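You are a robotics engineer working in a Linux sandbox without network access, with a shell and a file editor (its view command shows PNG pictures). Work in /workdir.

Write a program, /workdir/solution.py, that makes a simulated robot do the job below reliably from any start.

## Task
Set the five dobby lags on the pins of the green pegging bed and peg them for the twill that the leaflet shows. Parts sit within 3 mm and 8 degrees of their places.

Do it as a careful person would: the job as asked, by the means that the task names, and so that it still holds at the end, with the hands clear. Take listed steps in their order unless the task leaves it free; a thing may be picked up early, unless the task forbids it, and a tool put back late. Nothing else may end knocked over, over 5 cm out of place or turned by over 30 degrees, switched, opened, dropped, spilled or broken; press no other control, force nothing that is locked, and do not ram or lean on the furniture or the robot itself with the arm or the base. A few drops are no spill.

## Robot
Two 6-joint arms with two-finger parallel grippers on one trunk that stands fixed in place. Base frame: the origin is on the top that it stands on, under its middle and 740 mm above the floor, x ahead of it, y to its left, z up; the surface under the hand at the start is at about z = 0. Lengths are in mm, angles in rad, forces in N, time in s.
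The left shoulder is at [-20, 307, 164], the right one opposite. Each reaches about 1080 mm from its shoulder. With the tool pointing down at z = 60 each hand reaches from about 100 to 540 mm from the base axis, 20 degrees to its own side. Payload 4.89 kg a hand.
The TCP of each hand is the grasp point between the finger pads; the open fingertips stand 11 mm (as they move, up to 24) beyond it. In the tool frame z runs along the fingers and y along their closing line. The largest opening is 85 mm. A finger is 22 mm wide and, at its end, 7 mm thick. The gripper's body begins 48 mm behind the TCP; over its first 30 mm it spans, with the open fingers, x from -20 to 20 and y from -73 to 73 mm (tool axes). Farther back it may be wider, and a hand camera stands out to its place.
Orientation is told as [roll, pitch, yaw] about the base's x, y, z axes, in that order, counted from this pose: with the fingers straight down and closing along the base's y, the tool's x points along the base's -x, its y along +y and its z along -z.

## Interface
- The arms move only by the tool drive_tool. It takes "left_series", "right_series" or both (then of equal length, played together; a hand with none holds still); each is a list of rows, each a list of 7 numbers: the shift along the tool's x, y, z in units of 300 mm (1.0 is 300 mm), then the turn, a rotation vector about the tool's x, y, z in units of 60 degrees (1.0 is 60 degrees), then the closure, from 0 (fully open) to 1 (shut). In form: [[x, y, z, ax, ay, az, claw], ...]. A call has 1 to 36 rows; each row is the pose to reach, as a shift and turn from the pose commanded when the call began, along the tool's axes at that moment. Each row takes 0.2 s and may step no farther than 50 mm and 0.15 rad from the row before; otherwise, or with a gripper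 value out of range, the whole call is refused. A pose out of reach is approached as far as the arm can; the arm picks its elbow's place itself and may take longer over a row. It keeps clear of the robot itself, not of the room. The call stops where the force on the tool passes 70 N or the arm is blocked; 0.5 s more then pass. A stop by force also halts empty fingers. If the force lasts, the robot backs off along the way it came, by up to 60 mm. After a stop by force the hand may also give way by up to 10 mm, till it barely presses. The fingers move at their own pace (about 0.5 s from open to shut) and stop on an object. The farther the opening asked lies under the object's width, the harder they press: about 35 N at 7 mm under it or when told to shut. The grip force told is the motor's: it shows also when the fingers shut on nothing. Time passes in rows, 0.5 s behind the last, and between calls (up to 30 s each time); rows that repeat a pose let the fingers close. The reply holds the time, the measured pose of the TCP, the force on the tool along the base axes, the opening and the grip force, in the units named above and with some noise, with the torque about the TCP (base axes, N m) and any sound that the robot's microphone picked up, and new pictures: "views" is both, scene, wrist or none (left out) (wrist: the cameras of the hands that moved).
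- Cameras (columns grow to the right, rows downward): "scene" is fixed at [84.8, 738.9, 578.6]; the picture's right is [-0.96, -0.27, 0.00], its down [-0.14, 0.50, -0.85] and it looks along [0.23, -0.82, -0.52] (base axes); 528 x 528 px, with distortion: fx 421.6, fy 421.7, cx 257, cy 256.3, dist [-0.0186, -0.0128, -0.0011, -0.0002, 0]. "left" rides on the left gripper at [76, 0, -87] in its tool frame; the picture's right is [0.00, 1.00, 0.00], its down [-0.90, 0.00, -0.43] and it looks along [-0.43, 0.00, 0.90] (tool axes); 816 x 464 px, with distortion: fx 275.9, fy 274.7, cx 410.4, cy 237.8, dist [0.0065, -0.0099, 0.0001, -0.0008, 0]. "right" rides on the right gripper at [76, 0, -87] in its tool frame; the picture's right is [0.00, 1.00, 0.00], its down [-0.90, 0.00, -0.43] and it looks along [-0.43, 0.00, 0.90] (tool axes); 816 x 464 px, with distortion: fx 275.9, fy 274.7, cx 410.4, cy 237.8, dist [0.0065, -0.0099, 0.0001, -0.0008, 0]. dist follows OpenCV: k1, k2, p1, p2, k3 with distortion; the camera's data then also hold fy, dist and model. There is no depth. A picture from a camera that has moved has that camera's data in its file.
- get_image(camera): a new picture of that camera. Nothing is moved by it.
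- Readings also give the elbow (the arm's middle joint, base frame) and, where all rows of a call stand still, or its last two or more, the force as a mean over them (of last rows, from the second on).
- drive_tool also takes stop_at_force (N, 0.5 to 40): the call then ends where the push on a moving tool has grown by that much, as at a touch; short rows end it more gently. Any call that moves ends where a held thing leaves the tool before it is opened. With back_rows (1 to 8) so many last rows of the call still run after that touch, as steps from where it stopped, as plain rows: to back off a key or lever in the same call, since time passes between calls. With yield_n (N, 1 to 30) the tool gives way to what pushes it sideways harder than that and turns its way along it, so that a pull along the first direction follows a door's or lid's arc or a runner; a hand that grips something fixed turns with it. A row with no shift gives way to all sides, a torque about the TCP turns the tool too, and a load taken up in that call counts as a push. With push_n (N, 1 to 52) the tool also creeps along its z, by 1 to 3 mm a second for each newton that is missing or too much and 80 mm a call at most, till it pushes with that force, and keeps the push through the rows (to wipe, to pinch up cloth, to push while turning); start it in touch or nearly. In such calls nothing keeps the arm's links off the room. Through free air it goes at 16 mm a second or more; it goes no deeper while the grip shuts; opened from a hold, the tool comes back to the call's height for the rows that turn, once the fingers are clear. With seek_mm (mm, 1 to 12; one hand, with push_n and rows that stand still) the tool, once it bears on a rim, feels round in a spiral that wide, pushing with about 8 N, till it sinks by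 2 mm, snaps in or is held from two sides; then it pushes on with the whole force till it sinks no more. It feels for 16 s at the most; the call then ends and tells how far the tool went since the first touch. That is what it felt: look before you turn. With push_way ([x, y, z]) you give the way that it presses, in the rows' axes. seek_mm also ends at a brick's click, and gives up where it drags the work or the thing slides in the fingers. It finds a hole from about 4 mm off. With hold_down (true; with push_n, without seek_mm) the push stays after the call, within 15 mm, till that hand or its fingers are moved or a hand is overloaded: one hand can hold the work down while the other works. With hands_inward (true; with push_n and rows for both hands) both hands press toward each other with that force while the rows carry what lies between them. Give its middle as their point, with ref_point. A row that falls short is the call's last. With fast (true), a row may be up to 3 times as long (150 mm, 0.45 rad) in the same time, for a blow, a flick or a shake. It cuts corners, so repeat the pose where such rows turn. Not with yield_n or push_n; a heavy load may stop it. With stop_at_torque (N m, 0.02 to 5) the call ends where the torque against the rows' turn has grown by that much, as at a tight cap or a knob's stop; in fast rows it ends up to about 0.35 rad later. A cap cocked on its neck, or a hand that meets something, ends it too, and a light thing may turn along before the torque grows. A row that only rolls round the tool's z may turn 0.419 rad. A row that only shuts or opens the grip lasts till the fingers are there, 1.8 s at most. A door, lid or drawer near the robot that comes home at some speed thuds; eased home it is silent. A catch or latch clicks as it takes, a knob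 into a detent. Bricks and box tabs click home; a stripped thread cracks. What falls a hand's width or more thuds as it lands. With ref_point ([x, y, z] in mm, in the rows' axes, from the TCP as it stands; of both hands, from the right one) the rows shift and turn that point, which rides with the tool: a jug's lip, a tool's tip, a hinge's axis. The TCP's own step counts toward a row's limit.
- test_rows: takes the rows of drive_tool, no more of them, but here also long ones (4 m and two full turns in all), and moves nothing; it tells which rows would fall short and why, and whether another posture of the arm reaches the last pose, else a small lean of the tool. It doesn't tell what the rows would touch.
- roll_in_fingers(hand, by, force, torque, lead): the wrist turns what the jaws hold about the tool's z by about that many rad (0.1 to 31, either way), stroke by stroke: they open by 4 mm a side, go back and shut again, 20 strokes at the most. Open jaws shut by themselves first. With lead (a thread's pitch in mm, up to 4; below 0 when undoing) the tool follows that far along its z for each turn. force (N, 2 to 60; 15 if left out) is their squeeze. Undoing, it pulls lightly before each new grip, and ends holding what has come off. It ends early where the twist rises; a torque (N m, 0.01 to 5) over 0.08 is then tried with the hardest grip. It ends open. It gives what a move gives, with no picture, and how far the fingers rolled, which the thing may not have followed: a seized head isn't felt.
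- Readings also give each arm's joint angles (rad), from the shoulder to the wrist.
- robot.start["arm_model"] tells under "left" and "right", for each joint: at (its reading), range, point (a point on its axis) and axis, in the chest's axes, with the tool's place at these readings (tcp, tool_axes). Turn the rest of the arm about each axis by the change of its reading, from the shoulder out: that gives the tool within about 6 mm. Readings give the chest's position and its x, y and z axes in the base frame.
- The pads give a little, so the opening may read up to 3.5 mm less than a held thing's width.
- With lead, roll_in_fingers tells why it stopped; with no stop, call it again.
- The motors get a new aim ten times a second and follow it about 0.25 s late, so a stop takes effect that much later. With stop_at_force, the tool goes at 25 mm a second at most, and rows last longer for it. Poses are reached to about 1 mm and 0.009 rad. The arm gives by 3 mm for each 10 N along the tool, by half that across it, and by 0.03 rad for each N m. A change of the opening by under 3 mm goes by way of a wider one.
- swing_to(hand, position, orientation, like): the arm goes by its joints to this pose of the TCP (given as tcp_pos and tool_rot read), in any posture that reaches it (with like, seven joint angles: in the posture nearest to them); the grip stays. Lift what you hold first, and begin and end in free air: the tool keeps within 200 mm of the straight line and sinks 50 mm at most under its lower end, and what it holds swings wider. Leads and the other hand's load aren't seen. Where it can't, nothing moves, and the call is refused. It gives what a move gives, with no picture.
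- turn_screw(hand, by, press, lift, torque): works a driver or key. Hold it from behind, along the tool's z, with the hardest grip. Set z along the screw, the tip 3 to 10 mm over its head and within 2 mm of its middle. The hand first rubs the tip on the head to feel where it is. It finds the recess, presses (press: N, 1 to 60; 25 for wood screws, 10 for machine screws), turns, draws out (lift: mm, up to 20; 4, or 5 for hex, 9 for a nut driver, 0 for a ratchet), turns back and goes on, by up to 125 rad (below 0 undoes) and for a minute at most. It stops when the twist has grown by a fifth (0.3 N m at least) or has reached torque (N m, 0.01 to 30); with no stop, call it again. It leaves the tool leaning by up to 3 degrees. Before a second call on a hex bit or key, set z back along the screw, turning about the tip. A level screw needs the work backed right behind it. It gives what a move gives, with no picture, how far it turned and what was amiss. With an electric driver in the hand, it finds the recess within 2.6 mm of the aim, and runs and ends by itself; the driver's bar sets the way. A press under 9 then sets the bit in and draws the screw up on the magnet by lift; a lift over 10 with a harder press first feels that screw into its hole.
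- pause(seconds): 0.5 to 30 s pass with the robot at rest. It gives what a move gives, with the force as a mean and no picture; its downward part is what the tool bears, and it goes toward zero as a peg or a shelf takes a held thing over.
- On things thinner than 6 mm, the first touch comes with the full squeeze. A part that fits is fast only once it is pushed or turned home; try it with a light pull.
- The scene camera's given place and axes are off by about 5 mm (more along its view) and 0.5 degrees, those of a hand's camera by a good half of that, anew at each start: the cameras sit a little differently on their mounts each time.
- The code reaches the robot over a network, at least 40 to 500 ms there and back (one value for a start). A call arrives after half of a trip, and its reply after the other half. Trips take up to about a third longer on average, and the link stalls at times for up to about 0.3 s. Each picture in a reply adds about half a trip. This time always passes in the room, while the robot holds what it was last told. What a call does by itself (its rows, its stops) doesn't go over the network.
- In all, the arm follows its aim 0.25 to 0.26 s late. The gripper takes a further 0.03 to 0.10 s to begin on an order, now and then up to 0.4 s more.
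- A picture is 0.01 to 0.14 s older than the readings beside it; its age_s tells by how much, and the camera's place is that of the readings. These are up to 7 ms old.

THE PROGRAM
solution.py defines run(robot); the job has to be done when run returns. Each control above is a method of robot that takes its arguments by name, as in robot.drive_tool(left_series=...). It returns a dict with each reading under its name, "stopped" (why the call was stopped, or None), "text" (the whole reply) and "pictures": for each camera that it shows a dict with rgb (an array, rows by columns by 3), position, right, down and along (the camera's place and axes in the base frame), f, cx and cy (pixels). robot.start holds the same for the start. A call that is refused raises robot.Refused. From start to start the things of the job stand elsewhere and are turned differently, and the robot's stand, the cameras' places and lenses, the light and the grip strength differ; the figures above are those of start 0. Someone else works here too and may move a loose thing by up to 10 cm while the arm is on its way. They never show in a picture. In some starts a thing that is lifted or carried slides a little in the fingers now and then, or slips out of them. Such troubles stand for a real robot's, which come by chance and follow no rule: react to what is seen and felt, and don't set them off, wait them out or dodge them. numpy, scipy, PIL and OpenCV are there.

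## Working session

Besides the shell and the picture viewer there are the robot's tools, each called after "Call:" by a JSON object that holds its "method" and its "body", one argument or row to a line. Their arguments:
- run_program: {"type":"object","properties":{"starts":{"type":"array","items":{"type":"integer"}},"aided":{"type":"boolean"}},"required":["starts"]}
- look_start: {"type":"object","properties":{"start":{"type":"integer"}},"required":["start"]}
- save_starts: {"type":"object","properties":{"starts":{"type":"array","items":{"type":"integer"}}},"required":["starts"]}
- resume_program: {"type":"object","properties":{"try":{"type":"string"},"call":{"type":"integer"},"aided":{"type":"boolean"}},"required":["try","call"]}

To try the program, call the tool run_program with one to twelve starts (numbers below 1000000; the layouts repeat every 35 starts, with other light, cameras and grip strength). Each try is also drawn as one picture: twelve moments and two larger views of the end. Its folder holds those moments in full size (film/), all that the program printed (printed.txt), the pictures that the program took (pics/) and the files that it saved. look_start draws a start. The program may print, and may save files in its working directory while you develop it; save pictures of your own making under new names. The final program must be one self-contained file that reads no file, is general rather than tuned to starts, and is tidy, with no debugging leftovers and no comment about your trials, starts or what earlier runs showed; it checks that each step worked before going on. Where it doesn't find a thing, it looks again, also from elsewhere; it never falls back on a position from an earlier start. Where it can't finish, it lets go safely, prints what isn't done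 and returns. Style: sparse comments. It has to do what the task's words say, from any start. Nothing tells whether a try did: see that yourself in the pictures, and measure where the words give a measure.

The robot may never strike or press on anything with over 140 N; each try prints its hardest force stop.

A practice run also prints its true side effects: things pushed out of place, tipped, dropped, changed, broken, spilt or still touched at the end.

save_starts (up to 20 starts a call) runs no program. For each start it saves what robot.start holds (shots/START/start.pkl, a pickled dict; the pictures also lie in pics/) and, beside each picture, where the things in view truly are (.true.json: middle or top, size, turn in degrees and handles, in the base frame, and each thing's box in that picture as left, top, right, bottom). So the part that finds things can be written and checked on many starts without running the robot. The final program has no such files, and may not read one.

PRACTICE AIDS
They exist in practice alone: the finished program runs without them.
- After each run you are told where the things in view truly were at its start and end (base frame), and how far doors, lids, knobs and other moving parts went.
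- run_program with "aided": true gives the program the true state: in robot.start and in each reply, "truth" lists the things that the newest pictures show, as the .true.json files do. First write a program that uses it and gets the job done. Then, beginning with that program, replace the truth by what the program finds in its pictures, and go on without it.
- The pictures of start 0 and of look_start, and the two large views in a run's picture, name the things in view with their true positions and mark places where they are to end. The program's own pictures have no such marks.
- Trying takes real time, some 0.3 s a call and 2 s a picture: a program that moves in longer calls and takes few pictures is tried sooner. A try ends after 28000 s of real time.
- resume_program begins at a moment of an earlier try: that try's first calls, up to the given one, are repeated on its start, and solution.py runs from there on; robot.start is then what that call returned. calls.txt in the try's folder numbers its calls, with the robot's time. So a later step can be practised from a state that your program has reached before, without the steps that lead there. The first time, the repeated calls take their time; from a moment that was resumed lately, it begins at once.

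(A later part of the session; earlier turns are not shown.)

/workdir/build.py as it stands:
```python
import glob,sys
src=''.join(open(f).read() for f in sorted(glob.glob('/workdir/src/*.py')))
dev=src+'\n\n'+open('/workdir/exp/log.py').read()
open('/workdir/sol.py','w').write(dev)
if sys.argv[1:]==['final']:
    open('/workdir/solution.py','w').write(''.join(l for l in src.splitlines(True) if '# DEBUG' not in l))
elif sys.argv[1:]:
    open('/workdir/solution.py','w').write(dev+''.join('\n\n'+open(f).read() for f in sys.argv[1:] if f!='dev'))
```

```bash
cd /workdir && cat src/c_leaflet.py src/d_bed.py src/e_things.py src/f_parts.py
```

```text
# ---------------------------------------------------------------- the leaflet
# Its frame lies on the bench under the middle of its lower edge, with x pointing behind it.

SHEET = pose((0, 0, 2)) @ frame((0, 0, 0), -Y, (-np.sin(1.053), 0, np.cos(1.053)))
SHEET_WIDTH, SHEET_HEIGHT = 420, 301
DARK_PANELS = ([(44, 13), (159, 13), (159, 116), (44, 116)],
               [(-156, 127), (-31, 113), (-47, 14), (-172, 28)],
               [(-178, 236), (-79, 225), (-92, 145), (-192, 157)],
               [(-38, 234), (50, 220), (40, 145), (-51, 156)])


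def leaflet_pieces(leaflet):
    return [apply(leaflet @ SHEET, corners((a, b, 0), (a + 71, b + 76, 0)))
            for a, b in product(range(-213, 213, 71), range(-2, 302, 76))]


def sheet_samples(step):
    """Points on the sheet, and 1 where it is paper or 0 where a picture is printed."""
    points = np.array(list(product(np.arange(-200, 201, step), np.arange(5, 245, step), [0.0])))
    inside = np.array([[cv2.pointPolygonTest(np.float32(panel), (float(a), float(b)), True)
                        for panel in DARK_PANELS] for a, b, _ in points]).max(1)
    keep = (points[:, 0] < 70) | (points[:, 1] < 120)
    return apply(SHEET, points[keep]), ramp(inside[keep], 2, -2)


def leaflet_match(views, places, step, blur):
    """For each of the places (x, y, yaw), how well the sheet's pattern fits the views."""
    points, paper = sheet_samples(step)
    layers = [(v, cv2.GaussianBlur(v.layer("paper"), (0, 0), blur), v.free()) for v in views]

    def match(places):
        c, s = np.cos(places[:, 2:]), np.sin(places[:, 2:])
        world = np.stack([places[:, :1] + c * points[:, 0] - s * points[:, 1],
                          places[:, 1:2] + s * points[:, 0] + c * points[:, 1], points[:, 2] + 0 * c], -1)
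        total, weight = 0, 0.3
        for view, light, free in layers:
            pixels = view.project(world)
            w, a = sample(free, pixels), sample(light, pixels)
            n = w.sum(1, keepdims=True) + 1e-6
            a, b = a - dot(w, a)[:, None] / n, paper - dot(w, paper)[:, None] / n
            share = n[:, 0] / len(points)
            total += share * dot(w * a, b) / np.sqrt((dot(w * a, a) + 0.02 * n[:, 0]) * dot(w * b, b) + 1e-6)
            weight += share
        return total / weight

    scores = np.concatenate([match(chunk) for chunk in np.array_split(places, len(places) // 2000 + 1)])
    best = minimize(lambda p: -match(p[None])[0], places[scores.argmax()], method="Nelder-Mead", options=dict(
        initial_simplex=places[scores.argmax()] + np.vstack([np.zeros(3), np.diag([4, 4, 0.03])]), xatol=0.05))
    return best.x, -best.fun


def find_leaflet(views, near=None):
    if near is None:
        places = np.array(list(product(range(330, 700, 10), range(-400, 401, 12), np.arange(-0.36, 0.37, 0.09))))
        place = leaflet_match(views, places, 21, 2.5)[0]
    else:
        place = np.array([near[0, 3], near[1, 3], np.arctan2(near[1, 0], near[0, 0])])
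    (x, y, yaw), score = leaflet_match(views, place[None], 5, 1.0)
    return pose((x, y, 0), (0, 0, yaw)), score


def read_plan(view, leaflet):
    """The colour for each (row, hole) that takes a peg, from the picture of the bed from above; None if unclear."""
    cells = list(product(range(ROWS), range(HOLES)))
    centres = np.array([(55.5 + 13.2 * hole, 32 + 19.05 * row, 0) for row, hole in cells])
    middle = np.array([(0, 0, 0), X, -X, Y, -Y])
    beside = np.array([6.2 * X, -6.2 * X, 4.6 * Y, -4.6 * Y])

    def seen(image, offsets):
        return view.sample(image, apply(leaflet @ SHEET, centres[:, None] + offsets)).mean(1)

    rgb = view.layer("rgb")
    steps = np.arange(-5, 5.1, 0.5)
    shift = max(np.array(list(product(steps, steps, [0]))),
                key=lambda shift: (seen(rgb, beside + shift) - seen(rgb, middle + shift))[:, :2].sum())
    tint = np.log(seen(rgb, middle + shift) + 8)
    blue, red = (tint @ (-1, 0, 1) - 0.2) / 0.12, (tint @ (1, -2, 1) - 0.38) / 0.08
    plan = {cell: "blue" if b > 0 else "red" for cell, b, r in zip(cells, blue, red) if max(b, r) > 0}
    clear = (np.abs(np.maximum(blue, red)) > 1).all() and seen(view.free(), beside + shift).min() > 0.99
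    return plan if plan and clear and seen(view.layer("wood"), beside[:2] + shift).mean() > 0.75 else None


# ---------------------------------------------------------------- the bed
# Its frame lies on the bench, with x along the lags and the numbered strip toward -y.

ROWS, HOLES = 5, 8
BED_TOP, LAG_TOP = 16, 32
ROW_Y = -68.5 + 40 * np.arange(ROWS)
HOLE_X = 28 * (np.arange(HOLES) - 3.5)
STRIP = [corners((-105.2, -105.5, 15.9), (105.2, -90.15, 16.35))]
BED = [corners((-121, -108.5, 1), (121, 110, 15.5))]
PINS = np.array(list(product(HOLE_X[[0, -1]], ROW_Y, [BED_TOP])))


def bed_area(leaflet):
    x, y = leaflet[:2, 3]
    return Area(leaflet, (max(x - 580, -25), y - 680), (x + 215, y + 640))


def fit_bed(views, bed, reaches, spread=(10, 10, 0, 0, 0, 0.05)):
    return refine(bed, lambda T, reach: [edges(v, T, STRIP, "brass", reach, 4) for v in views], reaches, spread)


def find_bed(views, area):
    green, wood = (area.fuse(views, colour, 4, BED_TOP)[0] for colour in ("green", "wood"))
    score, bed = next(area.matches(
        4, 0, 196, np.radians(np.arange(0, 360, 4)),
        (green, lambda x, y: mean_over(patch(x, y, 120, 108)) - rim(x, y, 126, 114, 16)),
        (wood, lambda x, y: 0.6 * mean_over(patch(x, y + 98, 103, 6)) - 0.3 * mean_over(patch(x, y + 85, 103, 3)))))
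    bed, fits = fit_bed(views, bed, (8, 4, 3))
    return bed if score > 0.6 and fits > 0.15 else None


def calibrate(views, bed):
    """Finds the bed and the errors of the cameras on their mounts together, from the strip."""
    cameras = list(dict.fromkeys(v.camera for v in views))
    before = [camera.error for camera in cameras]
    spread = (10, 10, 0, 0, 0, 0.05) + (2, 2, 2, 0.005, 0.005, 0.005) * len(cameras)
    x = np.zeros(len(spread))

    def errors(x):
        return {c: error @ nudge(d) for c, error, d in zip(cameras, before, x[6:].reshape(-1, 6))}

    def misses(x):
        T, error = bed @ nudge(x[:6]), errors(x)
        return np.concatenate([m.misses(T, m.view.given @ error[m.view.camera]) for m in marks])

    for reach in (12, 8, 4, 2, 2):
        marks = [edges(v, bed @ nudge(x[:6]), STRIP, "brass", reach, 3) for v in views]
        x = adjust(misses, x, spread, reach / 4)
        for camera, error in errors(x).items():
            camera.error = error
    return bed @ nudge(x[:6]), (np.abs(misses(x)) < 1).sum() / (sum(m.sought for m in marks) + 1)


# ---------------------------------------------------------------- lags
# A lag's frame lies in the middle of its top face, with x along it.

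LAG_LOW, LAG_HIGH = np.array([-108.0, -12, -16]), np.array([108.0, 12, 0])
LAG = [np.vstack([corners(LAG_LOW + 1.0 * (1 - axis), LAG_HIGH - 1.0 * (1 - axis)) for axis in np.eye(3)])]
LAG_HOLES = np.outer(HOLE_X, X) - 1.3 * Z


def lag_holes(views):
    return lambda T, reach: [holes(v, T, LAG_HOLES, reach) for v in views]


def fit_lag(views, guess):
    """The pose of the lag near the guess and how well it fits: its holes give its line, its outline the rest."""
    def cover(T):
        return overlap(views, T, LAG, "wood")

    def rolled(T, rolls):
        return max((T @ pose(rpy=(roll, 0, 0)) for roll in rolls), key=cover)

    spread, along = (8, 8, 8, 0, 0.08, 0.08), guess[:3, 0]
    level = frame(guess[:3, 3], along, np.cross(along, np.cross(Z, along)))
    T = refine(level, lag_holes(views), (10, 6, 3), spread)[0]
    T = max((T @ pose((28 * k, 0, 0)) for k in range(-3, 4)),
            key=lambda U: cover(U) - 1e-4 * norm(U[:3, 3] - guess[:3, 3]))
    T, fits = refine(T, lag_holes(views), (4, 3), spread)
    if fits < 0.4:
        return guess, 0
    turned = rolled(T, np.arange(-0.7, 0.71, 0.07))
    T = turned if apart(T, turned)[1] > 0.27 else T
    return T, cover(T)


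def find_lags(views, area, bed, seated):
    """The lags in the area, but for those in seated."""
    wood, seen = area.fuse(views, "wood", 3, 17)
    points = area.grid(3, 17)
    for T, half in [(bed @ pose((0, -98, 0)), (110, 11))] + [(lag.T, (112, 16)) for lag in seated]:
        wood[within(T, points, half)] = 0

    def bar(x, y):
        return mean_over(patch(x, y, 106, 9)) - 0.4 * rim(x, y, 112, 16, 7)

    found = []
    for score, guess in area.matches(3, 20, 123, np.radians(np.arange(0, 180, 3)),
                                     (wood + np.float32(0.3) * (seen < 0.01), bar), keep_off=(190, 17)):
        if score < 0.42:
            return found
        if wood[within(guess, points, (106, 9))].mean() > 0.3:
            seeing = [v for v in views if v.sample(v.free(area.leaflet), apply(guess, LAG_HOLES)).sum() > 2]
            T, fits = fit_lag(seeing or views, guess)
            if fits > 0.65 and 10 < T[2, 3] < 70 and not any(same_lag(T, lag.T) for lag in found + seated):
                found.append(Lag("wood", T))
                wood[within(T, points, (114, 20))] = 0


def same_lag(A, B):
    return within(A, B[:3, 3], (200, 14)) and abs(A[:3, 0] @ B[:3, 0]) > 0.99 and abs(A[2, 3] - B[2, 3]) < 12


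# ---------------------------------------------------------------- pegs
# A peg's frame lies where head and shank meet, with z toward the head.

HEAD, SHANK, HEAD_RADIUS, SHANK_RADIUS = 18, 13, 6.25, 3.85
COLOURS = ("blue", "red")


def turned(*profile):
    angles = np.arange(24) * np.pi / 12
    return np.vstack([np.c_[r * np.cos(angles), r * np.sin(angles), np.full(24, z)] for r, z in profile])


PEG = [turned((HEAD_RADIUS, 0), (HEAD_RADIUS, 16), (4.8, HEAD)),
       turned((2.6, -SHANK), (SHANK_RADIUS, -10.5), (SHANK_RADIUS, 0))]


def peg_heads(views, area, colour):
    """Points that show the colour in all the views that see them."""
    heights = np.arange(4.0, 58, 2)[:, None]
    lines = []
    for view in views:
        mask = (view.layer(colour) > 0.5) & (view.free(area.leaflet) > 0)
        depth = cv2.GaussianBlur(cv2.distanceTransform(np.uint8(mask), cv2.DIST_L2, 5), (0, 0), 1)
        for pixel in np.argwhere((depth > 1) & (depth == cv2.dilate(depth, np.ones((7, 7)))))[:, ::-1]:
            line = view.on_plane(pixel, heights)
            radius = depth[pixel[1], pixel[0]] * (line[8] - view.T[:3, 3]) @ view.T[:3, 2] / view.f[0]
            if 2 < radius < 13 and area.holds(line[8]):
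                lines.append(line)
    if not lines:
        return []
    lines = np.array(lines)
    seen = np.array([v.sample(v.free(area.leaflet), lines) > 0.99 for v in views])
    shown = (seen * [v.sample(cv2.GaussianBlur(v.layer(colour), (0, 0), 1.5), lines) for v in views]).sum(0)
    support = shown / (seen.sum(0) + 0.5) - 1e-3 * np.abs(heights[:, 0] - 22)
    heads = []
    for k in np.argsort(-support.max(1)):
        point = lines[k, support[k].argmax()]
        if support[k].max() > 0.5 and all(norm(point - head) > 9 for head in heads):
            heads.append(point)
    return heads


def peg_marks(views, colour):
    return lambda T, reach: [edges(v, T, PEG, colour, reach, 2.5) for v in views]


def fit_peg(views, head, colour):
    """The pose of the peg whose head is near that point, and how well it fits."""
    views = [v for v in views if v.sample(v.free(), head) > 0.99]
    axes = np.array([[np.cos(a) * np.cos(e), np.sin(a) * np.cos(e), np.sin(e)] for e in (0, -0.45, 0.45, 0.9)
                     for a in np.arange(24) * np.pi / 12] + [-Z])
    shanks = head - axes[:, None] * np.array([[7], [11], [15], [19]])
    shown = sum(v.sample(v.layer(colour), shanks).mean(1) for v in views) - 9 * (shanks[:, -1, 2] < -1)
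    tried = [Z]
    for axis in axes[np.argsort(-shown)]:
        if len(tried) < 4 and (np.dot(tried, axis) < 0.75).all():
            tried.append(axis)
    fits = []
    for axis, back in [(Z, 1), (Z, 15)] + [(axis, 8) for axis in tried]:
        plumb = abs(axis[2]) > 0.99
        turn = 0 if plumb else 0.3
        T = refine(frame(head - back * axis, X if plumb else -Z, axis), peg_marks(views, colour), (6, 4, 2, 2),
                   (5, 5, 5, turn, turn, 0))[0]
        fits.append((overlap(views, T, PEG, colour) + 0.03 * (plumb and axis[2] > 0), T))
    score, T = max(fits, key=lambda fit: fit[0])
    if abs(T[2, 2]) < 0.14:
        T = frame(T[:3, 3], -Z, T[:3, 2] * (1, 1, 0))
        T = refine(T, peg_marks(views, colour), (2, 2), (3, 3, 3, 0.1, 0, 0))[0]
    return T, score


def find_pegs(views, area, seated):
    """The pegs in the area, but for those in seated."""
    found = list(seated)
    for colour in COLOURS:
        fits = []
        for head in peg_heads(views, area, colour):
            if all(peg.solid().distance(head) > 1 for peg in seated + [peg for score, peg in fits if score > 0.7]):
                T, score = fit_peg(views, head, colour)
                fits.append((score, Peg(colour, T)))
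        for score, peg in sorted(fits, key=lambda fit: -fit[0]):
            if score > 0.5 and peg.core[:, 2].min() > -2 and all(
                    segment_distance(*peg.core, *other.core) > 6.5 for other in found):
                found.append(peg)
    return found[len(seated):]


# ---------------------------------------------------------------- the rack, the board and the side wall
# The rack's frame lies in the middle of the top of its bars, with x along them.

RACK_HOLES = np.array(list(product((-55, 0, 55), (-90, -30, 30, 90), [-1.0])))
RACK_TOP, PLATE = 24, 9
BOARD = [corners((-119.5, -134.5, 0.5), (119.5, 134.5, PLATE - 0.5))]


def fit_rack(views, rack, reaches):
    return refine(rack, lambda T, reach: [holes(v, T, RACK_HOLES, reach) for v in views], reaches,
                  (5, 5, 0, 0, 0, 0.04))


def find_rack(views, area):
    slate = area.fuse(views, "slate", 3, PLATE)[0]
    spots = area.fuse(views, "light", 3, RACK_TOP, lambda light: np.clip(dark_spots(light, 3), -0.15, 0.15))[0]

    def pattern(x, y):
        return mean_over(sum(patch(x - a, y - b, 2, 2) for a, b, _ in RACK_HOLES))

    score, rack = next(area.matches(
        3, RACK_TOP, 174, np.radians(np.arange(0, 180, 2)), (8 * spots * slate, pattern),
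        (slate, lambda x, y: mean_over(patch(x, y, 90, 120)) - rim(x, y, 99, 129, 10))))
    rack, fits = fit_rack(views, rack, (6, 4, 3))
    return rack if score > 0.8 and fits > 0.4 else None


def find_board(views, area, rack):
    slate, wood = (area.fuse(views, colour, 4, PLATE)[0] for colour in ("slate", "wood"))
    if rack is not None:
        slate[within(rack, area.grid(4, 0), (100, 130))] = 0
    score, board = next(area.matches(
        4, 0, 200, np.radians(np.arange(0, 180, 3)),
        (slate + wood / 2, lambda x, y: mean_over(patch(x, y, 118, 133)) - rim(x, y, 122, 137, 10))))
    board = refine(board, lambda T, reach: [edges(v, T, BOARD, "slate", reach, 8) for v in views], (6, 4, 3),
                   (5, 5, 0, 0, 0, 0.04))[0]
    return board if score > 0.35 else None


def find_side_wall(views, leaflet):
    """The y of the dark crease between the bench and the wall to the right, if it shows."""
    x, y = leaflet[:2, 3]
    area = Area(leaflet, (x - 300, y - 860), (x + 150, y - 520))
    valley = area.fuse(views, "light", 3, 0, lambda light: cv2.blur(light, (11, 1)) - cv2.blur(light, (3, 1)))[0]
    depth = np.percentile(valley, 35, axis=0)
    return area.low[1] + 3 * depth.argmax() if depth.max() > 0.04 else None


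# ---------------------------------------------------------------- parts and how to hold them

TIP = 23.8
TIP_OUTLINE = np.array([(-11, 0, TIP - 2.5), (-8.5, 0, TIP), (8.5, 0, TIP), (11, 0, TIP - 2.5)])


def tip_height(T):
    return apply(T, TIP_OUTLINE)[..., 2].min(-1)


def tool_turns(leans, yaws):
    """Poses of the tool with the middle of its fingertips at the origin."""
    poses = np.tile(np.eye(4), (len(leans), 1, 1))
    poses[:, :3, :3] = Rotation.from_euler("yz", np.c_[leans, yaws]).as_matrix()
    return poses @ TOOL_DOWN @ pose((0, 0, -TIP))


def combinations(*values):
    return np.array(list(product(*values)), float).T


def both_ways(*values):
    return (0,) + values + tuple(-v for v in values)


@dataclass(eq=False)
class Part:
    colour: str
    T: np.ndarray
    tries: int = 0

    def at(self, T):
        return replace(self, T=T)

    def seen_from(self, T):
        return self.at(np.linalg.inv(T) @ self.T)

    @property
    def core(self):
        return apply(self.T, self.ends)

    @property
    def middle(self):
        return self.core.mean(0)

    @property
    def pieces(self):
        return [apply(self.T, piece) for piece in self.shape]

    def level_lean(self):
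        """The lean of the tool at which the held part lies level."""
        x, y, z = unit(self.core[1] - self.core[0])
        return 0 if abs(y) > 0.7 else np.arctan(z / (x + 1e-9))

    def cover(self, views):
        return overlap(views, self.T, self.shape, self.colour)

    def refit(self, views, reaches, spread):
        return self.at(refine(self.T, self.marks(views), reaches, spread)[0])


class Lag(Part):
    shape, ends, radius, width = LAG, [(-101, 0, -8), (101, 0, -8)], 15, 24
    spins, depth, ledge = (0, np.pi), 15, -16
    spots = [(10, -55, 115), (10, 55, 115)]

    def solid(self):
        return Solid(self.T, LAG_LOW, LAG_HIGH - Z)

    def marks(self, views):
        return lambda T, reach: lag_holes(views)(T, reach) + [edges(v, T, LAG, "wood", reach, 14) for v in views]

    def look_yaws(self):
        yaw = np.arctan2(self.T[1, 0], self.T[0, 0])
        return combinations((yaw, yaw + np.pi), both_ways(0.35, 0.7)).sum(0)

    def grasps(self):
        """Groups of tool poses with their costs, and the width that the fingers will shut on."""
        along, deep, lean, yaw = combinations(both_ways(14, 28, 45, 65, 85), (10, 7), both_ways(0.3, 0.55), self.spins)
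        turns = tool_turns(lean, yaw)
        poses = shifted(turns, np.outer(along, X) - np.outer(deep + 3 * np.abs(lean) + tip_height(turns), Z))
        costs = (along / 45) ** 2 + (10 - deep) / 2 + 4 * np.abs(lean)
        yield self.T @ poses, costs, self.width
        if abs(self.T[2, 1]) > 0.2:
            level = frame(self.middle, self.T[:3, 0], Z) @ pose((0, 0, 8))
            yield level @ poses, costs + 6, 29

    def gripped(self):
        """The pose in the tool frame that the shutting fingers bring it to."""
        along = unit(self.T[:3, 0] * (1, 0, 1))
        up = np.cross(along, Y)
        return self.at(frame(self.middle * (1, 0, 1), along, up * np.sign(up @ self.T[:3, 2])) @ pose((0, 0, 8)))

    def at_rest(self):
        return self


class Peg(Part):
    shape, ends, radius, width = PEG, [(0, 0, -8), (0, 0, 13)], 6.5, 2 * HEAD_RADIUS
    spins, depth, ledge = np.arange(24) * np.pi / 12, SHANK, 0
    spots = [(35, -65, 80), (35, 65, 80)]

    def solid(self):
        return Solid(self.T, (0, 0, -SHANK + 5), (0, 0, HEAD - 4), HEAD_RADIUS)

    def marks(self, views):
        return peg_marks(views, self.colour)

    def look_yaws(self):
        return self.spins[::2]

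    def grasps(self):
        """Groups of tool poses with their costs, and the width that the fingers will shut on."""
        head, axis = apply(self.T, [9 * Z])[0], self.T[:3, 2]
        heading = np.arctan2(axis[1], axis[0])

        def placed(point, offset, lean, yaw):
            turns = tool_turns(lean, yaw)
            way = np.c_[np.cos(yaw), np.sin(yaw), 0 * yaw]
            return shifted(turns, point + offset[:, None] * way - np.outer(5 + tip_height(turns), Z))

        if abs(axis[2]) > 0.97:
            offset, lean, yaw, skew = combinations(both_ways(3, 6), both_ways(0.3, 0.6), self.spins, [0])
            costs = 4 * np.abs(lean)
        else:
            offset, lean, yaw, skew = combinations(both_ways(2, 4, 6, 8), both_ways(0.3, 0.6, 0.7, 0.79, 0.87, 0.96, 1.05),
                                                   (heading, heading + np.pi), both_ways(0.25))
            costs = np.abs(lean) + 8 * np.abs(skew)
        poses = placed(head, offset, lean, yaw + skew)
        line = apply(np.linalg.inv(poses) @ self.T, np.outer(np.arange(0.25, 16, 0.5), Z))
        on_pad = (np.abs(line[..., 0]) < 10) & (line[..., 2] < TIP - 1)
        contact = on_pad.sum(1) / 2
        off_centre = np.abs((line[..., 0] * on_pad).sum(1)) / (on_pad.sum(1) + 1e-6)
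        costs = costs + 0.5 * np.maximum(11 - contact, 0) + 0.12 * off_centre
        yield poses[contact > 5], costs[contact > 5], self.width
        if abs(axis[2]) < 0.3:
            offset, lean, yaw = combinations(both_ways(2.5, 5, 7), [0], heading + np.array([-0.5, 0.5]) * np.pi)
            yield placed(self.middle, offset, lean, yaw), 4 + np.abs(offset) / 5, HEAD + SHANK

    def gripped(self):
        """The pose in the tool frame that the shutting fingers bring it to."""
        axis = self.T[:3, 2]
        if abs(axis[1]) > 0.7:
            return self
        head, axis = apply(self.T, [9 * Z])[0] * (1, 0, 1), unit(axis * (1, 0, 1))
        return self.at(frame(head - 9 * axis, np.cross(Y, axis), axis))

    def at_rest(self):
        """How it will lie when let go just over the bench or the board."""
        floor = PLATE * (np.vstack(self.pieces)[:, 2].min() > PLATE)
        return self.at(frame((*self.T[:2, 3], floor + HEAD_RADIUS), -Z, self.T[:3, 2] * (1, 1, 0) + 1e-6 * X))
```

```bash
cd /workdir && cat src/m_motion.py src/n_plan.py exp/log.py
```

```text
# ---------------------------------------------------------------- motion

FLOOR = 57  # all that lies or stands on the bench is lower than this


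def other_hand(hand):
    return HANDS[hand == "left"]


def half_space(axis, at):
    """Everything beyond the plane where axis . point = at."""
    return Solid(frame(axis * at, np.roll(axis, 1), axis), (-4000, -4000, 0), (4000, 4000, 4000))


def room_solids(leaflet, side_wall=None):
    """The leaflet with its stand, the wall behind it and the wall to the right."""
    if leaflet is None:
        return [Solid(pose(), (380, -700, 0), (900, 700, 280)), half_space(X, 630), half_space(-Y, 500)]
    half = SHEET_WIDTH / 2
    return [Solid(leaflet @ SHEET, (-half, -20, -90), (half, SHEET_HEIGHT, 0)),
            Solid(leaflet, (80, -half, 0), (200, half, 130)), half_space(X, leaflet[0, 3] + 195),
            half_space(-Y, max(500, 600 - leaflet[1, 3]) if side_wall is None else -side_wall)]


def straight(A, B, step=42):
    """Poses from A (left out) to B along a line."""
    length, angle = apart(A, B)
    share = np.linspace(0, 1, int(max(length / step, angle / 0.12)) + 2)[1:, None]
    T = np.tile(A, (len(share), 1, 1))
    turn = Rotation.from_matrix(A[:3, :3].T @ B[:3, :3]).as_rotvec()
    T[:, :3, :3] = A[:3, :3] @ Rotation.from_rotvec(share * turn).as_matrix()
    return shifted(T, share * (B - A)[:3, 3])


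def above(T, load=None):
    """The tool's poses lifted to the height of free travel, square to the fingers' closing line."""
    low = apply(T, gripper_points(20, 16))[..., 2].min(-1)
    if load is not None:
        low = np.minimum(low, apply(T, load.core)[..., 2].min(-1) - load.radius)
    up = Z - T[..., 2:3, 1] * T[..., :3, 1]
    return shifted(T, up * (np.maximum(FLOOR + 4 - low, 0) / up[..., 2])[..., None])


class Arm:
    """One arm: its commanded pose, its grip, and paths that keep clear of the room."""

    def __init__(self, bot, hand):
        self.bot, self.hand = bot, hand
        self.aim = self.pose
        self.claw = 0.0
        self.load = None
        self.failures = []

    @property
    def pose(self):
        return measured_pose(self.bot.reply, self.hand)

    @property
    def opening(self):
        return self.bot.reply[self.hand + "_opening"]

    @property
    def force(self):
        return np.array(self.bot.reply[self.hand + "_contact_force"])

    @property
    def joints(self):
        return joints(self.bot.reply, self.hand)

    @property
    def links(self):
        return forward(self.hand, self.joints)[1:]

    @property
    def other(self):
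        return self.bot.arms[other_hand(self.hand)]

    def gaps(self, q, opening=85, load=None, other=None):
        """Room to spare at the joint angles q, to all there is; the last column is the hand's to the floor.

        The load's pose is given in the tool frame. Of several postures of the other arm the best counts.
        """
        T, a, b = forward(self.hand, q)
        i, j, gap = SELF_GAPS
        own = segment_distance(a[:, i], b[:, i], a[:, j], b[:, j]) - RADII[i] - RADII[j] - gap
        trunk = segment_distance(a[:, 2:, None], b[:, 2:, None], *TRUNK[:2]) - RADII[2:, None] - TRUNK[2] - 6
        share = np.linspace(0, 1, 7)[:, None]
        points = [(a[:, 3:9, None] * share + b[:, 3:9, None] * (1 - share)).reshape(len(q), -1, 3),
                  apply(T, gripper_points(10 * round(opening / 10), 16))]
        radii = [np.repeat(RADII[3:9] + 8, 7), np.zeros(points[1].shape[1])]
        own, trunk = own.min(1), trunk.min((1, 2))
        across = np.full((len(q), 1), 99.0) if other is None else link_gap((a[:, None], b[:, None]), other) - 38
        if load is not None:
            points.append(apply(T, load.core[0] * share + load.core[1] * (1 - share)))
            radii.append(np.full(7, load.radius))
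            c, d = points[2][:, :1], points[2][:, -1:]
            own = np.minimum(own, (segment_distance(a[:, :7], b[:, :7], c, d) - RADII[:7] - load.radius).min(1))
            trunk = np.minimum(trunk, (segment_distance(c, d, *TRUNK[:2]) - (55, 25) - load.radius).min(1))
            if other is not None:
                across = np.minimum(across, (segment_distance(c[:, None], d[:, None], *other) - RADII).min(-1)
                                    - load.radius - 10)
        points, radii = np.concatenate(points, 1), np.concatenate(radii)
        solids = [(s.distance(points) - radii).min(1) - 10 for s in self.bot.room]
        heights = points[..., 2] - radii - FLOOR
        return np.stack([own, trunk, *solids, across.max(1), heights[:, :42].min(1) + 15, heights[:, 42:].min(1)], 1)

    def spare(self, poses, opening=85, load=None, other=None, low=False):
        """The least room to spare at each pose; low poses may lie under the floor of free travel."""
        q = inverse(self.hand, poses)
        ok = ~np.isnan(q).any(1)
        result = np.full(len(poses), -999.0)
        if ok.any():
            result[ok] = self.gaps(q[ok], opening, load)[:, :-1 if low else None].min(1)
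        ok = result > 0
        if other is not None and ok.any():
            result[ok] = self.gaps(q[ok], opening, load, other)[:, :-1 if low else None].min(1)
        return result

    def effort(self, poses, start=None):
        change = inverse(self.hand, poses) - (self.joints if start is None else start)
        return np.nan_to_num(np.abs(change) @ (1.5, 1, 1, 1, 1.5, 0.5), nan=99)

    def dislike(self, poses):
        """A cost for being near poses at which something went wrong."""
        return sum(ramp(length, 60, 30) * (0.7 + 2.5 * ramp(angle, 0.7, 0.25))
                   for length, angle in (apart(poses, T) for T in self.failures))

    def leg(self, A, B, by_joints):
        """Twice as many poses from A to B as rows are needed, turning as the joints would."""
        qa, qb = inverse(self.hand, np.array([A, B]), slack=0.06)
        if np.isnan(qa + qb).any():
            return None

        def poses(n):
            share = np.linspace(0, 1, n + 1)[:, None]
            T = forward(self.hand, qa + share * (qb - qa))[0]
            if not by_joints:
                T[:, :3, 3] = A[:3, 3] + share * (B - A)[:3, 3]
            return T

        trial = poses(16)
        lengths, angles = apart(trial[1:], trial[:-1])
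        return poses(2 * int(16 * max(lengths.max() / 44, angles.max() / 0.122) + 1))

    def route(self, goal, other, start=None):
        """Rows from the commanded pose to the goal, or None."""
        start = self.aim if start is None else start
        opening = max(self.opening, 85 * (1 - self.claw))
        ends = inverse(self.hand, np.array([start, goal]), slack=0.06)
        if np.isnan(ends).any():
            return None
        first, last = self.gaps(ends, opening, self.load, other)
        if last[:-1].min() < -1.5:
            return None
        least = np.minimum(0, np.minimum(first, last) - 1)

        def clear(A, B):
            for by_joints in (False, True):
                T = self.leg(A, B, by_joints)
                if T is None:
                    return None
                q = inverse(self.hand, T, slack=0.06)
                if np.abs(np.diff(q, axis=0)).max() < 0.3 and (
                        self.gaps(q, opening, self.load, other) >= least).all():
                    return T[2::2]
            return None

        def through(*stops):
            legs = []
            for A, B in zip((start,) + stops, stops + (goal,)):
                legs.append(clear(A, B))
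                if legs[-1] is None:
                    return None
            return np.concatenate(legs)

        def ways():
            yield ()
            for z in (170, 260, 380):
                high = [shifted(T, Z * max(z - T[2, 3], 0)) for T in (start, goal)]
                yield from ((high[0],), (high[1],), tuple(high))
            random = np.random.default_rng(0)
            for k in range(150):
                hub = ends.mean(0) + random.normal(size=6) * (0.4, 0.25, 0.3, 0.3, 0.2, 0.6)
                hub = forward(self.hand, np.clip(hub, JOINT_LOW, JOINT_HIGH))[0]
                if self.spare(hub[None], opening, self.load, other)[0] > 0:
                    yield (hub,) if k % 2 else (shifted(start, 90 * Z), hub, shifted(goal, 90 * Z))

        return next((rows for rows in (through(*stops) for stops in ways()) if rows is not None), None)

    def parks(self):
        """Poses to wait at, the best first."""
        poses = []
        for reach, z, angles in ((470, 380, (22, 8, -6, -19, -30, 45, 70)), (360, 480, (22, -6, -30, -50, 45, 70))):
            for angle in SIDE[self.hand] * np.radians(angles):
                at = shoulder(self.hand) * (1, 1, 0) + (reach * np.cos(angle), reach * np.sin(angle), z)
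                poses.append(tool_pose(at, (0, 0, angle)))
        return np.array(poses)[self.spare(np.array(poses)) > 0]

    def parked_links(self):
        return forward(self.hand, inverse(self.hand, self.parks()))[1:]

    def park(self):
        for goal in self.parks():
            if apart(goal, self.aim)[0] < 10:
                return True
            rows = self.route(goal, self.other.links)
            if rows is not None:
                self.drive(rows)
                return True
        return False

    def travel(self, goal, then=(), look=False):
        """Goes to the goal through free air; the other arm makes way for that and for the poses in then."""
        needed = forward(self.hand, inverse(self.hand, np.array([goal, *then]), slack=0.06))[1:]

        def way(other):
            return self.route(goal, other) if (link_gap(needed, other) > 37).all() else None

        rows = way(self.other.links)
        for retreat in (False, True):
            if rows is None and (not retreat or self.park()):
                for park in self.other.parks():
                    found = way(forward(self.other.hand, inverse(self.other.hand, park))[1:])
                    aside = None if found is None else self.other.route(park, self.links)
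                    if aside is not None:
                        self.other.drive(aside)
                        rows = found
                        break
        view = None if rows is None else self.drive(rows, look=look)
        if apart(self.pose, goal)[0] > 6 or apart(self.pose, goal)[1] > 0.04 or (look and view is None):
            self.failures.append(goal)
            raise Trouble(f"the {self.hand} hand did not get to its goal")
        return view

    def drive(self, poses, look=False, **options):
        """Runs through the poses, one a row; gives the picture at their end if asked."""
        poses = np.concatenate([poses] + [poses[-1:]] * look)
        while len(poses):
            steps = np.linalg.inv(self.aim) @ poses[:36]
            turns = Rotation.from_matrix(steps[:, :3, :3]).as_rotvec()
            n = next((k for k, turn in enumerate(turns) if norm(turn) > 2), len(steps))
            rows = np.c_[steps[:n, :3, 3] / 300, turns[:n] / (np.pi / 3), np.full(n, self.claw)].tolist()
            if look and n == len(poses):
                options["views"] = "wrist"
            self.bot.reply = self.bot.robot.drive_tool(**{self.hand + "_series": rows}, **options)
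            if not self.follow(poses[n - 1], options):
                return None
            poses = poses[n:]
        return self.bot.view(self.hand, self.bot.reply) if look else None

    def follow(self, target, options):
        """Keeps track of the commanded pose, which the measured one shows only in steps."""
        stopped, pose_now = self.bot.reply["stopped"], self.pose
        pressed = norm(self.force) > 3
        way = (target - self.aim)[:3, 3]
        length, angle = apart(target, pose_now)
        if stopped and "stop_at_force" in options and norm(way) > 1:
            gone = (pose_now[:3, 3] - 0.3 * self.force * pressed - self.aim[:3, 3]) @ unit(way)
            self.aim = shifted(target, unit(way) * (min(gone, norm(way)) - norm(way)))
        elif stopped or "push_n" in options or (not pressed and (length > 4 or angle > 0.03)):
            self.aim = pose_now
            return False
        else:
            gain = np.repeat([min(0.25 + norm(way) / 800, 0.6), 0.2], 3) * (not pressed)
            self.aim = target @ nudge(gain * difference(target, pose_now))
        return not stopped

    def slide(self, goal, step=42, **options):
        return self.drive(straight(self.aim, goal, step), **options)

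    def feel(self, goal, force, step=4):
        """Goes toward the goal till something is in the way; tells how far short of it the hand stays."""
        way = unit((goal - self.aim)[:3, 3])
        self.slide(goal, step, stop_at_force=force)
        return (goal - self.pose)[:3, 3] @ way

    def settle(self, goal):
        for _ in range(3):
            length, angle = apart(self.pose, goal)
            if length > 0.8 or angle > 0.006:
                self.aim = self.aim @ nudge(0.7 * difference(self.aim, self.pose))
                self.drive(goal[None])

    def rise(self, look=False):
        """Lifts the hand and its load to the height of free travel."""
        return self.slide(above(self.aim, self.load), 12, look=look)

    def grip(self, opening):
        self.claw = 1 - opening / 85
        self.drive(self.aim[None])


class Bot:
    def __init__(self, robot):
        self.robot, self.reply = robot, robot.start
        self.cameras = {name: Camera() for name in HANDS + ("scene",)}
        self.room = room_solids(None)
        self.arms = {hand: Arm(self, hand) for hand in HANDS}

    def view(self, name, reply=None):
        if reply is None:
            reply = dict(self.reply, pictures=self.robot.get_image(camera=name)["pictures"])
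        return View(name, reply, self.cameras[name])


# ---------------------------------------------------------------- what is where

@dataclass(eq=False)
class Place:
    """Where a part belongs, in the bed's frame."""
    kind: type
    colour: str
    at: tuple
    name: str
    filled: bool = False


class Bench:
    """What is known of the things on the bench."""

    def __init__(self):
        self.area = self.bed = self.rack = self.board = None
        self.places = [Place(Lag, "wood", (0, y, LAG_TOP), f"lag {row + 1}") for row, y in enumerate(ROW_Y)]
        self.loose = []

    def seat(self, place):
        return place.kind(place.colour, self.bed @ pose(place.at))

    def seated(self, kind=Part):
        return [self.seat(p) for p in self.places if p.filled and issubclass(p.kind, kind)]

    def open_places(self, part):
        """Those that the part can go to now: pegs wait till all lags are set."""
        waiting = [p for p in self.places if not p.filled]
        return [p for p in waiting if p.colour == part.colour and p.kind is waiting[0].kind]

    def solids(self, without=None):
        """All that a hand may meet low down; flat tops are set a little low, as they may be skimmed."""
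        solids = [Solid(self.bed, (-122, -110, -9), (122, 110, BED_TOP - 1.5))]
        solids += [Solid(self.bed @ pose(pin), (0, 0, 0), (0, 0, 11), 3.5) for pin in PINS]
        if self.board is not None:
            solids.append(Solid(self.board, (-121, -136, -9), (121, 136, PLATE - 1.5)))
        if self.rack is not None:
            solids.append(Solid(self.rack, (-95, -125, -33), (95, 125, PLATE - RACK_TOP - 1.5)))
            solids += [Solid(self.rack, (-80, y - 11, -33), (80, y + 11, -0.5)) for y in RACK_HOLES[:4, 1]]
        return solids + [part.solid() for part in self.seated() + self.loose if part is not without]

    def notice(self, views, area, kinds=(Lag, Peg)):
        """Renews the list of loose parts where two of the views show the area."""
        def shown(part):
            return area.holds(part.middle) and sum(
                v.sample(v.free(area.leaflet), part.middle) > 0.99 for v in views) > 1

        for kind in kinds:
            found = (find_pegs(views, area, self.seated(Peg)) if kind is Peg else
                     find_lags(views, area, self.bed, self.seated(Lag)))
            found = [part for part in found if shown(part) or not nearest(self.loose, part, 30)]
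            old = [p for p in self.loose if isinstance(p, kind) and (shown(p) or nearest(found, p, 10))]
            for part in found:
                part.tries = (nearest(old, part, 25) or part).tries
            self.loose = [p for p in self.loose if p not in old] + found


def nearest(parts, part, reach):
    near = [p for p in parts if p.colour == part.colour and norm(p.middle - part.middle) < reach]
    return min(near, key=lambda p: norm(p.middle - part.middle), default=None)


# ---------------------------------------------------------------- choosing grasps

@dataclass
class Stop:
    """A pose at which an arm takes a part or lets it go."""
    cost: float
    arm: Arm
    T: np.ndarray
    opening: float
    width: float
    place: Place = None


def clearance(points, solids):
    """The least distance of each set of points from the solids and the bench, up to 5 mm."""
    result = np.minimum(points[..., 2].min(1) + 1.5, 5)
    owner, column = np.nonzero(points[..., 2] < 80)
    points = points[owner, column]
    low, high = points.min(0, initial=9999) - 5, points.max(0, initial=-9999) + 5
    for solid in solids:
        if (solid.centre + solid.extent > low).all() and (solid.centre - solid.extent < high).all():
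            near = np.flatnonzero(np.abs(points[:, 0] - solid.centre[0]) < solid.extent[0] + 5)
            near = near[(np.abs(points[near, 1:] - solid.centre[1:]) < solid.extent[1:] + 5).all(1)]
            np.minimum.at(result, owner[near], solid.distance(points[near]))
    return result


@lru_cache(None)
def swept_points(opening, width):
    """Points on the gripper as it is open and as it holds a part."""
    fingers = [skin(*box, 4) for box in gripper_boxes(width)[:8]]
    return np.vstack([gripper_points(opening, 4), *fingers])


def stops(arm, poses, costs, opening, width, solids, load=None, start=None, extra=np.zeros((0, 3)), places=None):
    """Yields the poses at which the arm has room to work, the cheapest first."""
    points = np.vstack([swept_points(opening, width), extra])
    effort = arm.effort(poses, start)
    costs = costs + 0.1 * effort + arm.dislike(above(poses)) + np.maximum(-SIDE[arm.hand] * poses[:, 1, 3], 0) / 400
    order = [k for k in np.argsort(costs) if effort[k] < 99]
    ready, other = [], arm.other.parked_links()
    for first in range(0, len(order), 24):
        chunk = np.array(order[first:first + 24])
        while ready and ready[0][0] <= costs[chunk[0]]:
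            yield heapq.heappop(ready)[2]
        spare = np.minimum(arm.spare(poses[chunk], opening, load, other, low=True),
                           arm.spare(above(poses[chunk], load), opening, load, other))
        chunk, spare = chunk[spare > 0], spare[spare > 0]
        for k, gap, clear in zip(chunk, spare, clearance(apply(poses[chunk], points), solids) if len(chunk) else []):
            if clear > 0.2:
                cost = costs[k] + 1.5 * max(2.5 - clear, 0) + 0.3 * (5 - clear) + 0.4 * max(3 - gap, 0)
                heapq.heappush(ready, (cost, k, Stop(cost, arm, poses[k], opening, width, places and places[k])))
    yield from (stop for _, _, stop in sorted(ready))


def way_in(bench, arm, held, places, solids, start=None):
    """The best pose at which to let a held part into one of the places, or None."""
    short = max(held.ledge + 0.7 - tip_height(np.linalg.inv(held.T)), 0)
    if not places or short > 5:
        return None
    places, spins = zip(*product(places, held.spins))
    poses = np.array([bench.bed @ pose(np.add(p.at, short * Z), (0, 0, spin)) for p, spin in zip(places, spins)])
    costs = np.full(len(poses), 0.25 * short)
    return next(stops(arm, poses @ np.linalg.inv(held.T), costs, held.width + 5, held.width, solids, held, start,
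                      places=places), None)


def ways_aside(bench, arm, held, width, solids, start=None):
    """Yields poses at which to lay a held part down in an open spot."""
    x, y, yaw = combinations(np.arange(190, bench.area.high[0] - 240, 50), np.arange(-500, 501, 50),
                             np.arange(12) * np.pi / 6)
    spots = np.c_[x, y, 0 * x]
    if bench.board is not None:
        spots[within(bench.board, spots, (120, 135)), 2] = PLATE
    room = np.min([s.distance(spots + 9 * Z) for s in solids if s.centre[2] + s.extent[2] > PLATE], 0)
    turns = tool_turns(0 * yaw + np.clip(held.level_lean(), -0.6, 0.6), yaw)
    low = min(tip_height(turns[0]), apply(turns[0], np.vstack(held.pieces))[:, 2].min())
    poses = shifted(turns, spots + (0.5 - low) * Z - apply(turns, [held.middle])[:, 0] * (1, 1, 0))
    margin = np.vstack([held.core[0] * t + held.core[1] * (1 - t) + 22 * np.outer([1, -1], way) @ turns[0, :3, :3]
                        for t in np.linspace(0, 1, 20) for way in (X, Y)])
    costs = (140 - np.minimum(room, 140)) / 25 + norm(spots - (330, 0, 0)) / 300
    return stops(arm, poses[room > 35], costs[room > 35], width + 8, width, solids, held, start, margin)


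def best_grasp(part, arms, solids, onward, suits=lambda poses, width: np.full(len(poses), True)):
    """The cheapest grasp together with what onward(arm, held part, width, joints) makes of it, or None."""
    lists = [stops(arm, poses[ok], costs[ok] + extra, width + margin, width, solids)
             for poses, costs, width in part.grasps() for ok in [suits(poses, width)] if ok.any()
             for arm in arms for margin, extra in ((18, 0), (8, 1), (4.5, 2.5))]
    best, total, known = None, np.inf, {}
    for grasp in heapq.merge(*lists, key=lambda stop: stop.cost):
        held = part.seen_from(grasp.T).gripped()
        key = (grasp.arm, tuple(np.round(held.core.ravel())))
        if grasp.cost + 0.5 > total or len(known) > (40 if best is None else 12):
            break
        if key not in known:
            known[key] = then = onward(grasp.arm, held, grasp.width, inverse(grasp.arm.hand, grasp.T))
            if then is not None and grasp.cost + then.cost < total:
                best, total = replace(grasp, place=then.place), grasp.cost + then.cost
    return best


def direct_grasp(bench, part, arms, solids):
    """A grasp with which the part can be put straight into a place."""
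    def suits(poses, width):
        return (width == part.width) & (poses[:, :3, 2] @ part.T[:3, 2] < -0.55)

    places = bench.open_places(part)
    return best_grasp(part, arms, solids, lambda arm, held, width, start: way_in(
        bench, arm, held, places, solids, start), suits) if places else None


def choose_grasp(bench, part, arms):
    """A direct grasp if there is one, else one with which to lay the part where it is easier to take."""
    solids = bench.solids(without=part)
    return direct_grasp(bench, part, arms, solids) or best_grasp(
        part, arms, solids, lambda arm, held, width, start: next(ways_aside(bench, arm, held, width, solids, start), None),
        lambda poses, width: np.abs([part.seen_from(T).level_lean() for T in poses]) < 1.05)


def choose_spot(bench, arm, width, arms):
    """Where to lay the held part down, if it may be so that it can be taken on from there."""
    solids = bench.solids()
    spots = list(islice(ways_aside(bench, arm, arm.load, width, solids), 30))
    for spot in spots:
        part = arm.load.at(spot.T @ arm.load.T).at_rest()
        if not bench.open_places(part) or direct_grasp(bench, part, arms, solids):
            return spot
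    return spots[0] if spots else None
import pickle, time
STATE = {}
class Logged:
    def __init__(s,r):
        s.r=r; s.start=r.start; s.Refused=r.Refused; s.f=open('log.pkl','wb'); s.n=0; s.put('start',{},r.start)
    def put(s,n,kw,rep):
        rep=dict(rep); rep['pictures']={k:{a:b for a,b in p.items() if a!='rgb'} for k,p in rep.get('pictures',{}).items()}
        pickle.dump((n,kw,rep),s.f); s.f.flush()
    def __getattr__(s,n):
        def call(**kw):
            try: rep=getattr(s.r,n)(**kw)
            except s.r.Refused as e:
                print('REFUSED',n,e); s.n+=1; s.put(n,kw,dict(refused=str(e))); raise
            s.n+=1; STATE['n']=s.n; s.put(n,kw,rep)
            if 'short' in rep.get('text',''): print('SHORT',s.n,[l for l in rep['text'].split('\n') if 'short' in l])
            return rep
        return call
def logged(r): return r if type(r).__name__=='Replay' else Logged(r)
def show(x):
    if isinstance(x,np.ndarray) and x.shape==(4,4):
        return '<%.1f %.1f %.1f tilt %.0f yaw %.1f>'%(*x[:3,3],np.degrees(np.arccos(np.clip(x[2,2],-1,1))),np.degrees(np.arctan2(x[1,0],x[0,0])))
    if isinstance(x,np.ndarray):
        if x.shape==(6,): x=np.r_[x[:3],np.degrees(x[3:])]
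        return '['+' '.join('%.2f'%v if abs(v)<.5 else '%.1f'%v for v in x.ravel())+']'
    if isinstance(x,(float,np.floating)): return '%.2f'%x
    return str(x)[:110]
def debug(*a): print(STATE.get('n',0),*map(show,a),flush=True)
def truth_of(bot,part):
    c=apply(part.T,[(0,0,-8 if isinstance(part,Lag) else 2.5)])[0]
    if 'n' in STATE and 'fits' not in STATE: STATE['fits']=open('fits.pkl','wb')
    if 'n' in STATE: pickle.dump((STATE['n'],part.colour,part.T,{h:(c_.error,c_.cast) for h,c_ in bot.cameras.items()}),STATE['fits']); STATE['fits'].flush()
    ts=[t for t in bot.reply.get('truth',[]) if part.colour in t['name']]
    if not ts: return ''
    t=min(ts,key=lambda t:norm(c-t['centre'])); return 'TRUE '+show((t['centre']-c)@part.T[:3,:3])+' tilt %s'%t['tilt']
```

```bash
cd /workdir && python3 build.py dev && python3 -c "import sol" && ls runs && cat summ.py && cat data.py && cat mont.py
```

```text
002_start1
004_start0
005_start0
006_start0
007_start0
008_start0
009_start1
009_start25
009_start8
010_start0
010_start11
010_start12
010_start18
010_start19
010_start28
010_start30
010_start34
010_start5
010_start6
011_start0
import json,pickle,numpy as np
def truth(s):
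    T={}
    for c in ('scene','left','right'):
        for t in json.load(open(f'shots/{s}/pics/000_{c}.true.json'))['things']:
            T[(t['name'],tuple(t['centre']))]=t
    return list(T.values())
if __name__=='__main__':
  for s in range(35):
    T=truth(s); d=pickle.load(open(f'shots/{s}/start.pkl','rb'))
    bed=[t for t in T if 'bed' in t['name']]
    lags=[t for t in T if 'lag' in t['name']]
    pegs=[t for t in T if 'peg' in t['name'] and 'bed' not in t['name']]
    oth=[t['name'] for t in T if t not in bed+lags+pegs]
    print(s,'bed',[(b['centre'][:2],b['yaw']) for b in bed],'L',np.round(d['left_tcp_pos']),'R',np.round(d['right_tcp_pos']),'sc',np.round(d['pictures']['scene']['position']),oth, d['arm_model']['left']['point'][0])
    print('   lags',[(int(t['centre'][0]),int(t['centre'][1]),int(t['centre'][2]),int(t['yaw']),t['tilt']) for t in lags])
    print('   pegs',len(pegs),[(t['name'][0],int(t['centre'][0]),int(t['centre'][1]),int(t['centre'][2]),t['tilt']) for t in pegs])
import pickle,glob,sys
sys.path.insert(0,'/workdir')
from sol import *
from mont import mont
def log(run):
    f=open(f'{run}/log.pkl','rb'); out=[]
    while True:
        try: out.append(pickle.load(f))
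        except EOFError: return out
def gathered(): return sorted([r for r in glob.glob('/workdir/runs/0[01]*_start*') if r.split('/')[-1][:3] in ('009','010','011')],key=lambda r:int(r.split('start')[-1]))
class D:
    def __init__(s,run):
        s.n=int(run.split('start')[-1]); L=log(run); s.cams={n:Camera() for n in('left','right','scene')}; s.reply=L[0][2]
        s.start=[View(c,L[0][2],s.cams[c]) for c in('scene','left','right')]; s.survey=[];s.calib=[];s.leaf=[];s.close=[]
        for k,(n,kw,rep) in enumerate(L):
            if n=='tag':
                r=L[k-1][2]; h=list(r['pictures'])[0]; v=View(h,r,s.cams[h])
                if rep=='survey': s.survey.append(v)
                elif rep=='calib': s.calib.append(v)
                elif rep=='leaflet': s.leaf.append(v)
                elif s.close and s.close[-1][0]==rep[1]: s.close[-1][1].append(v)
                else: s.close.append((rep[1],[v]))
            if n=='things': s.things=rep
        s.bed=[t for t in s.things if 'bed' in t['name']][0]; s.rack=[t for t in s.things if 'rack' in t['name']]
        s.lags=[t for t in s.things if 'wooden' in t['name']]; s.pegs=[t for t in s.things if 'dobby peg' in t['name']]
def bgr(v): return np.ascontiguousarray(np.clip(v,0,255).astype(np.uint8)[...,::-1])
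import sys,cv2,numpy as np
def mont(files,out,cols,scale=1.0,labels=None):
    ims=[cv2.imread(f) if isinstance(f,str) else f for f in files]
    ims=[cv2.resize(i,None,fx=scale,fy=scale,interpolation=cv2.INTER_AREA if scale<1 else cv2.INTER_CUBIC) for i in ims]
    h=max(i.shape[0] for i in ims);w=max(i.shape[1] for i in ims)
    rows=(len(ims)+cols-1)//cols
    M=np.zeros((rows*h,cols*w,3),np.uint8)
    for k,i in enumerate(ims):
        r,c=divmod(k,cols); M[r*h:r*h+i.shape[0],c*w:c*w+i.shape[1]]=i
        if labels: cv2.putText(M,str(labels[k]),(c*w+3,r*h+15),0,0.5,(0,255,255),1)
    cv2.imwrite(out,M)
if __name__=='__main__':
    mont(sys.argv[4:],sys.argv[1],int(sys.argv[2]),float(sys.argv[3]),[f.split('/')[-1][:12] if 'shots' not in f else f.split('/')[1] for f in sys.argv[4:]])
```

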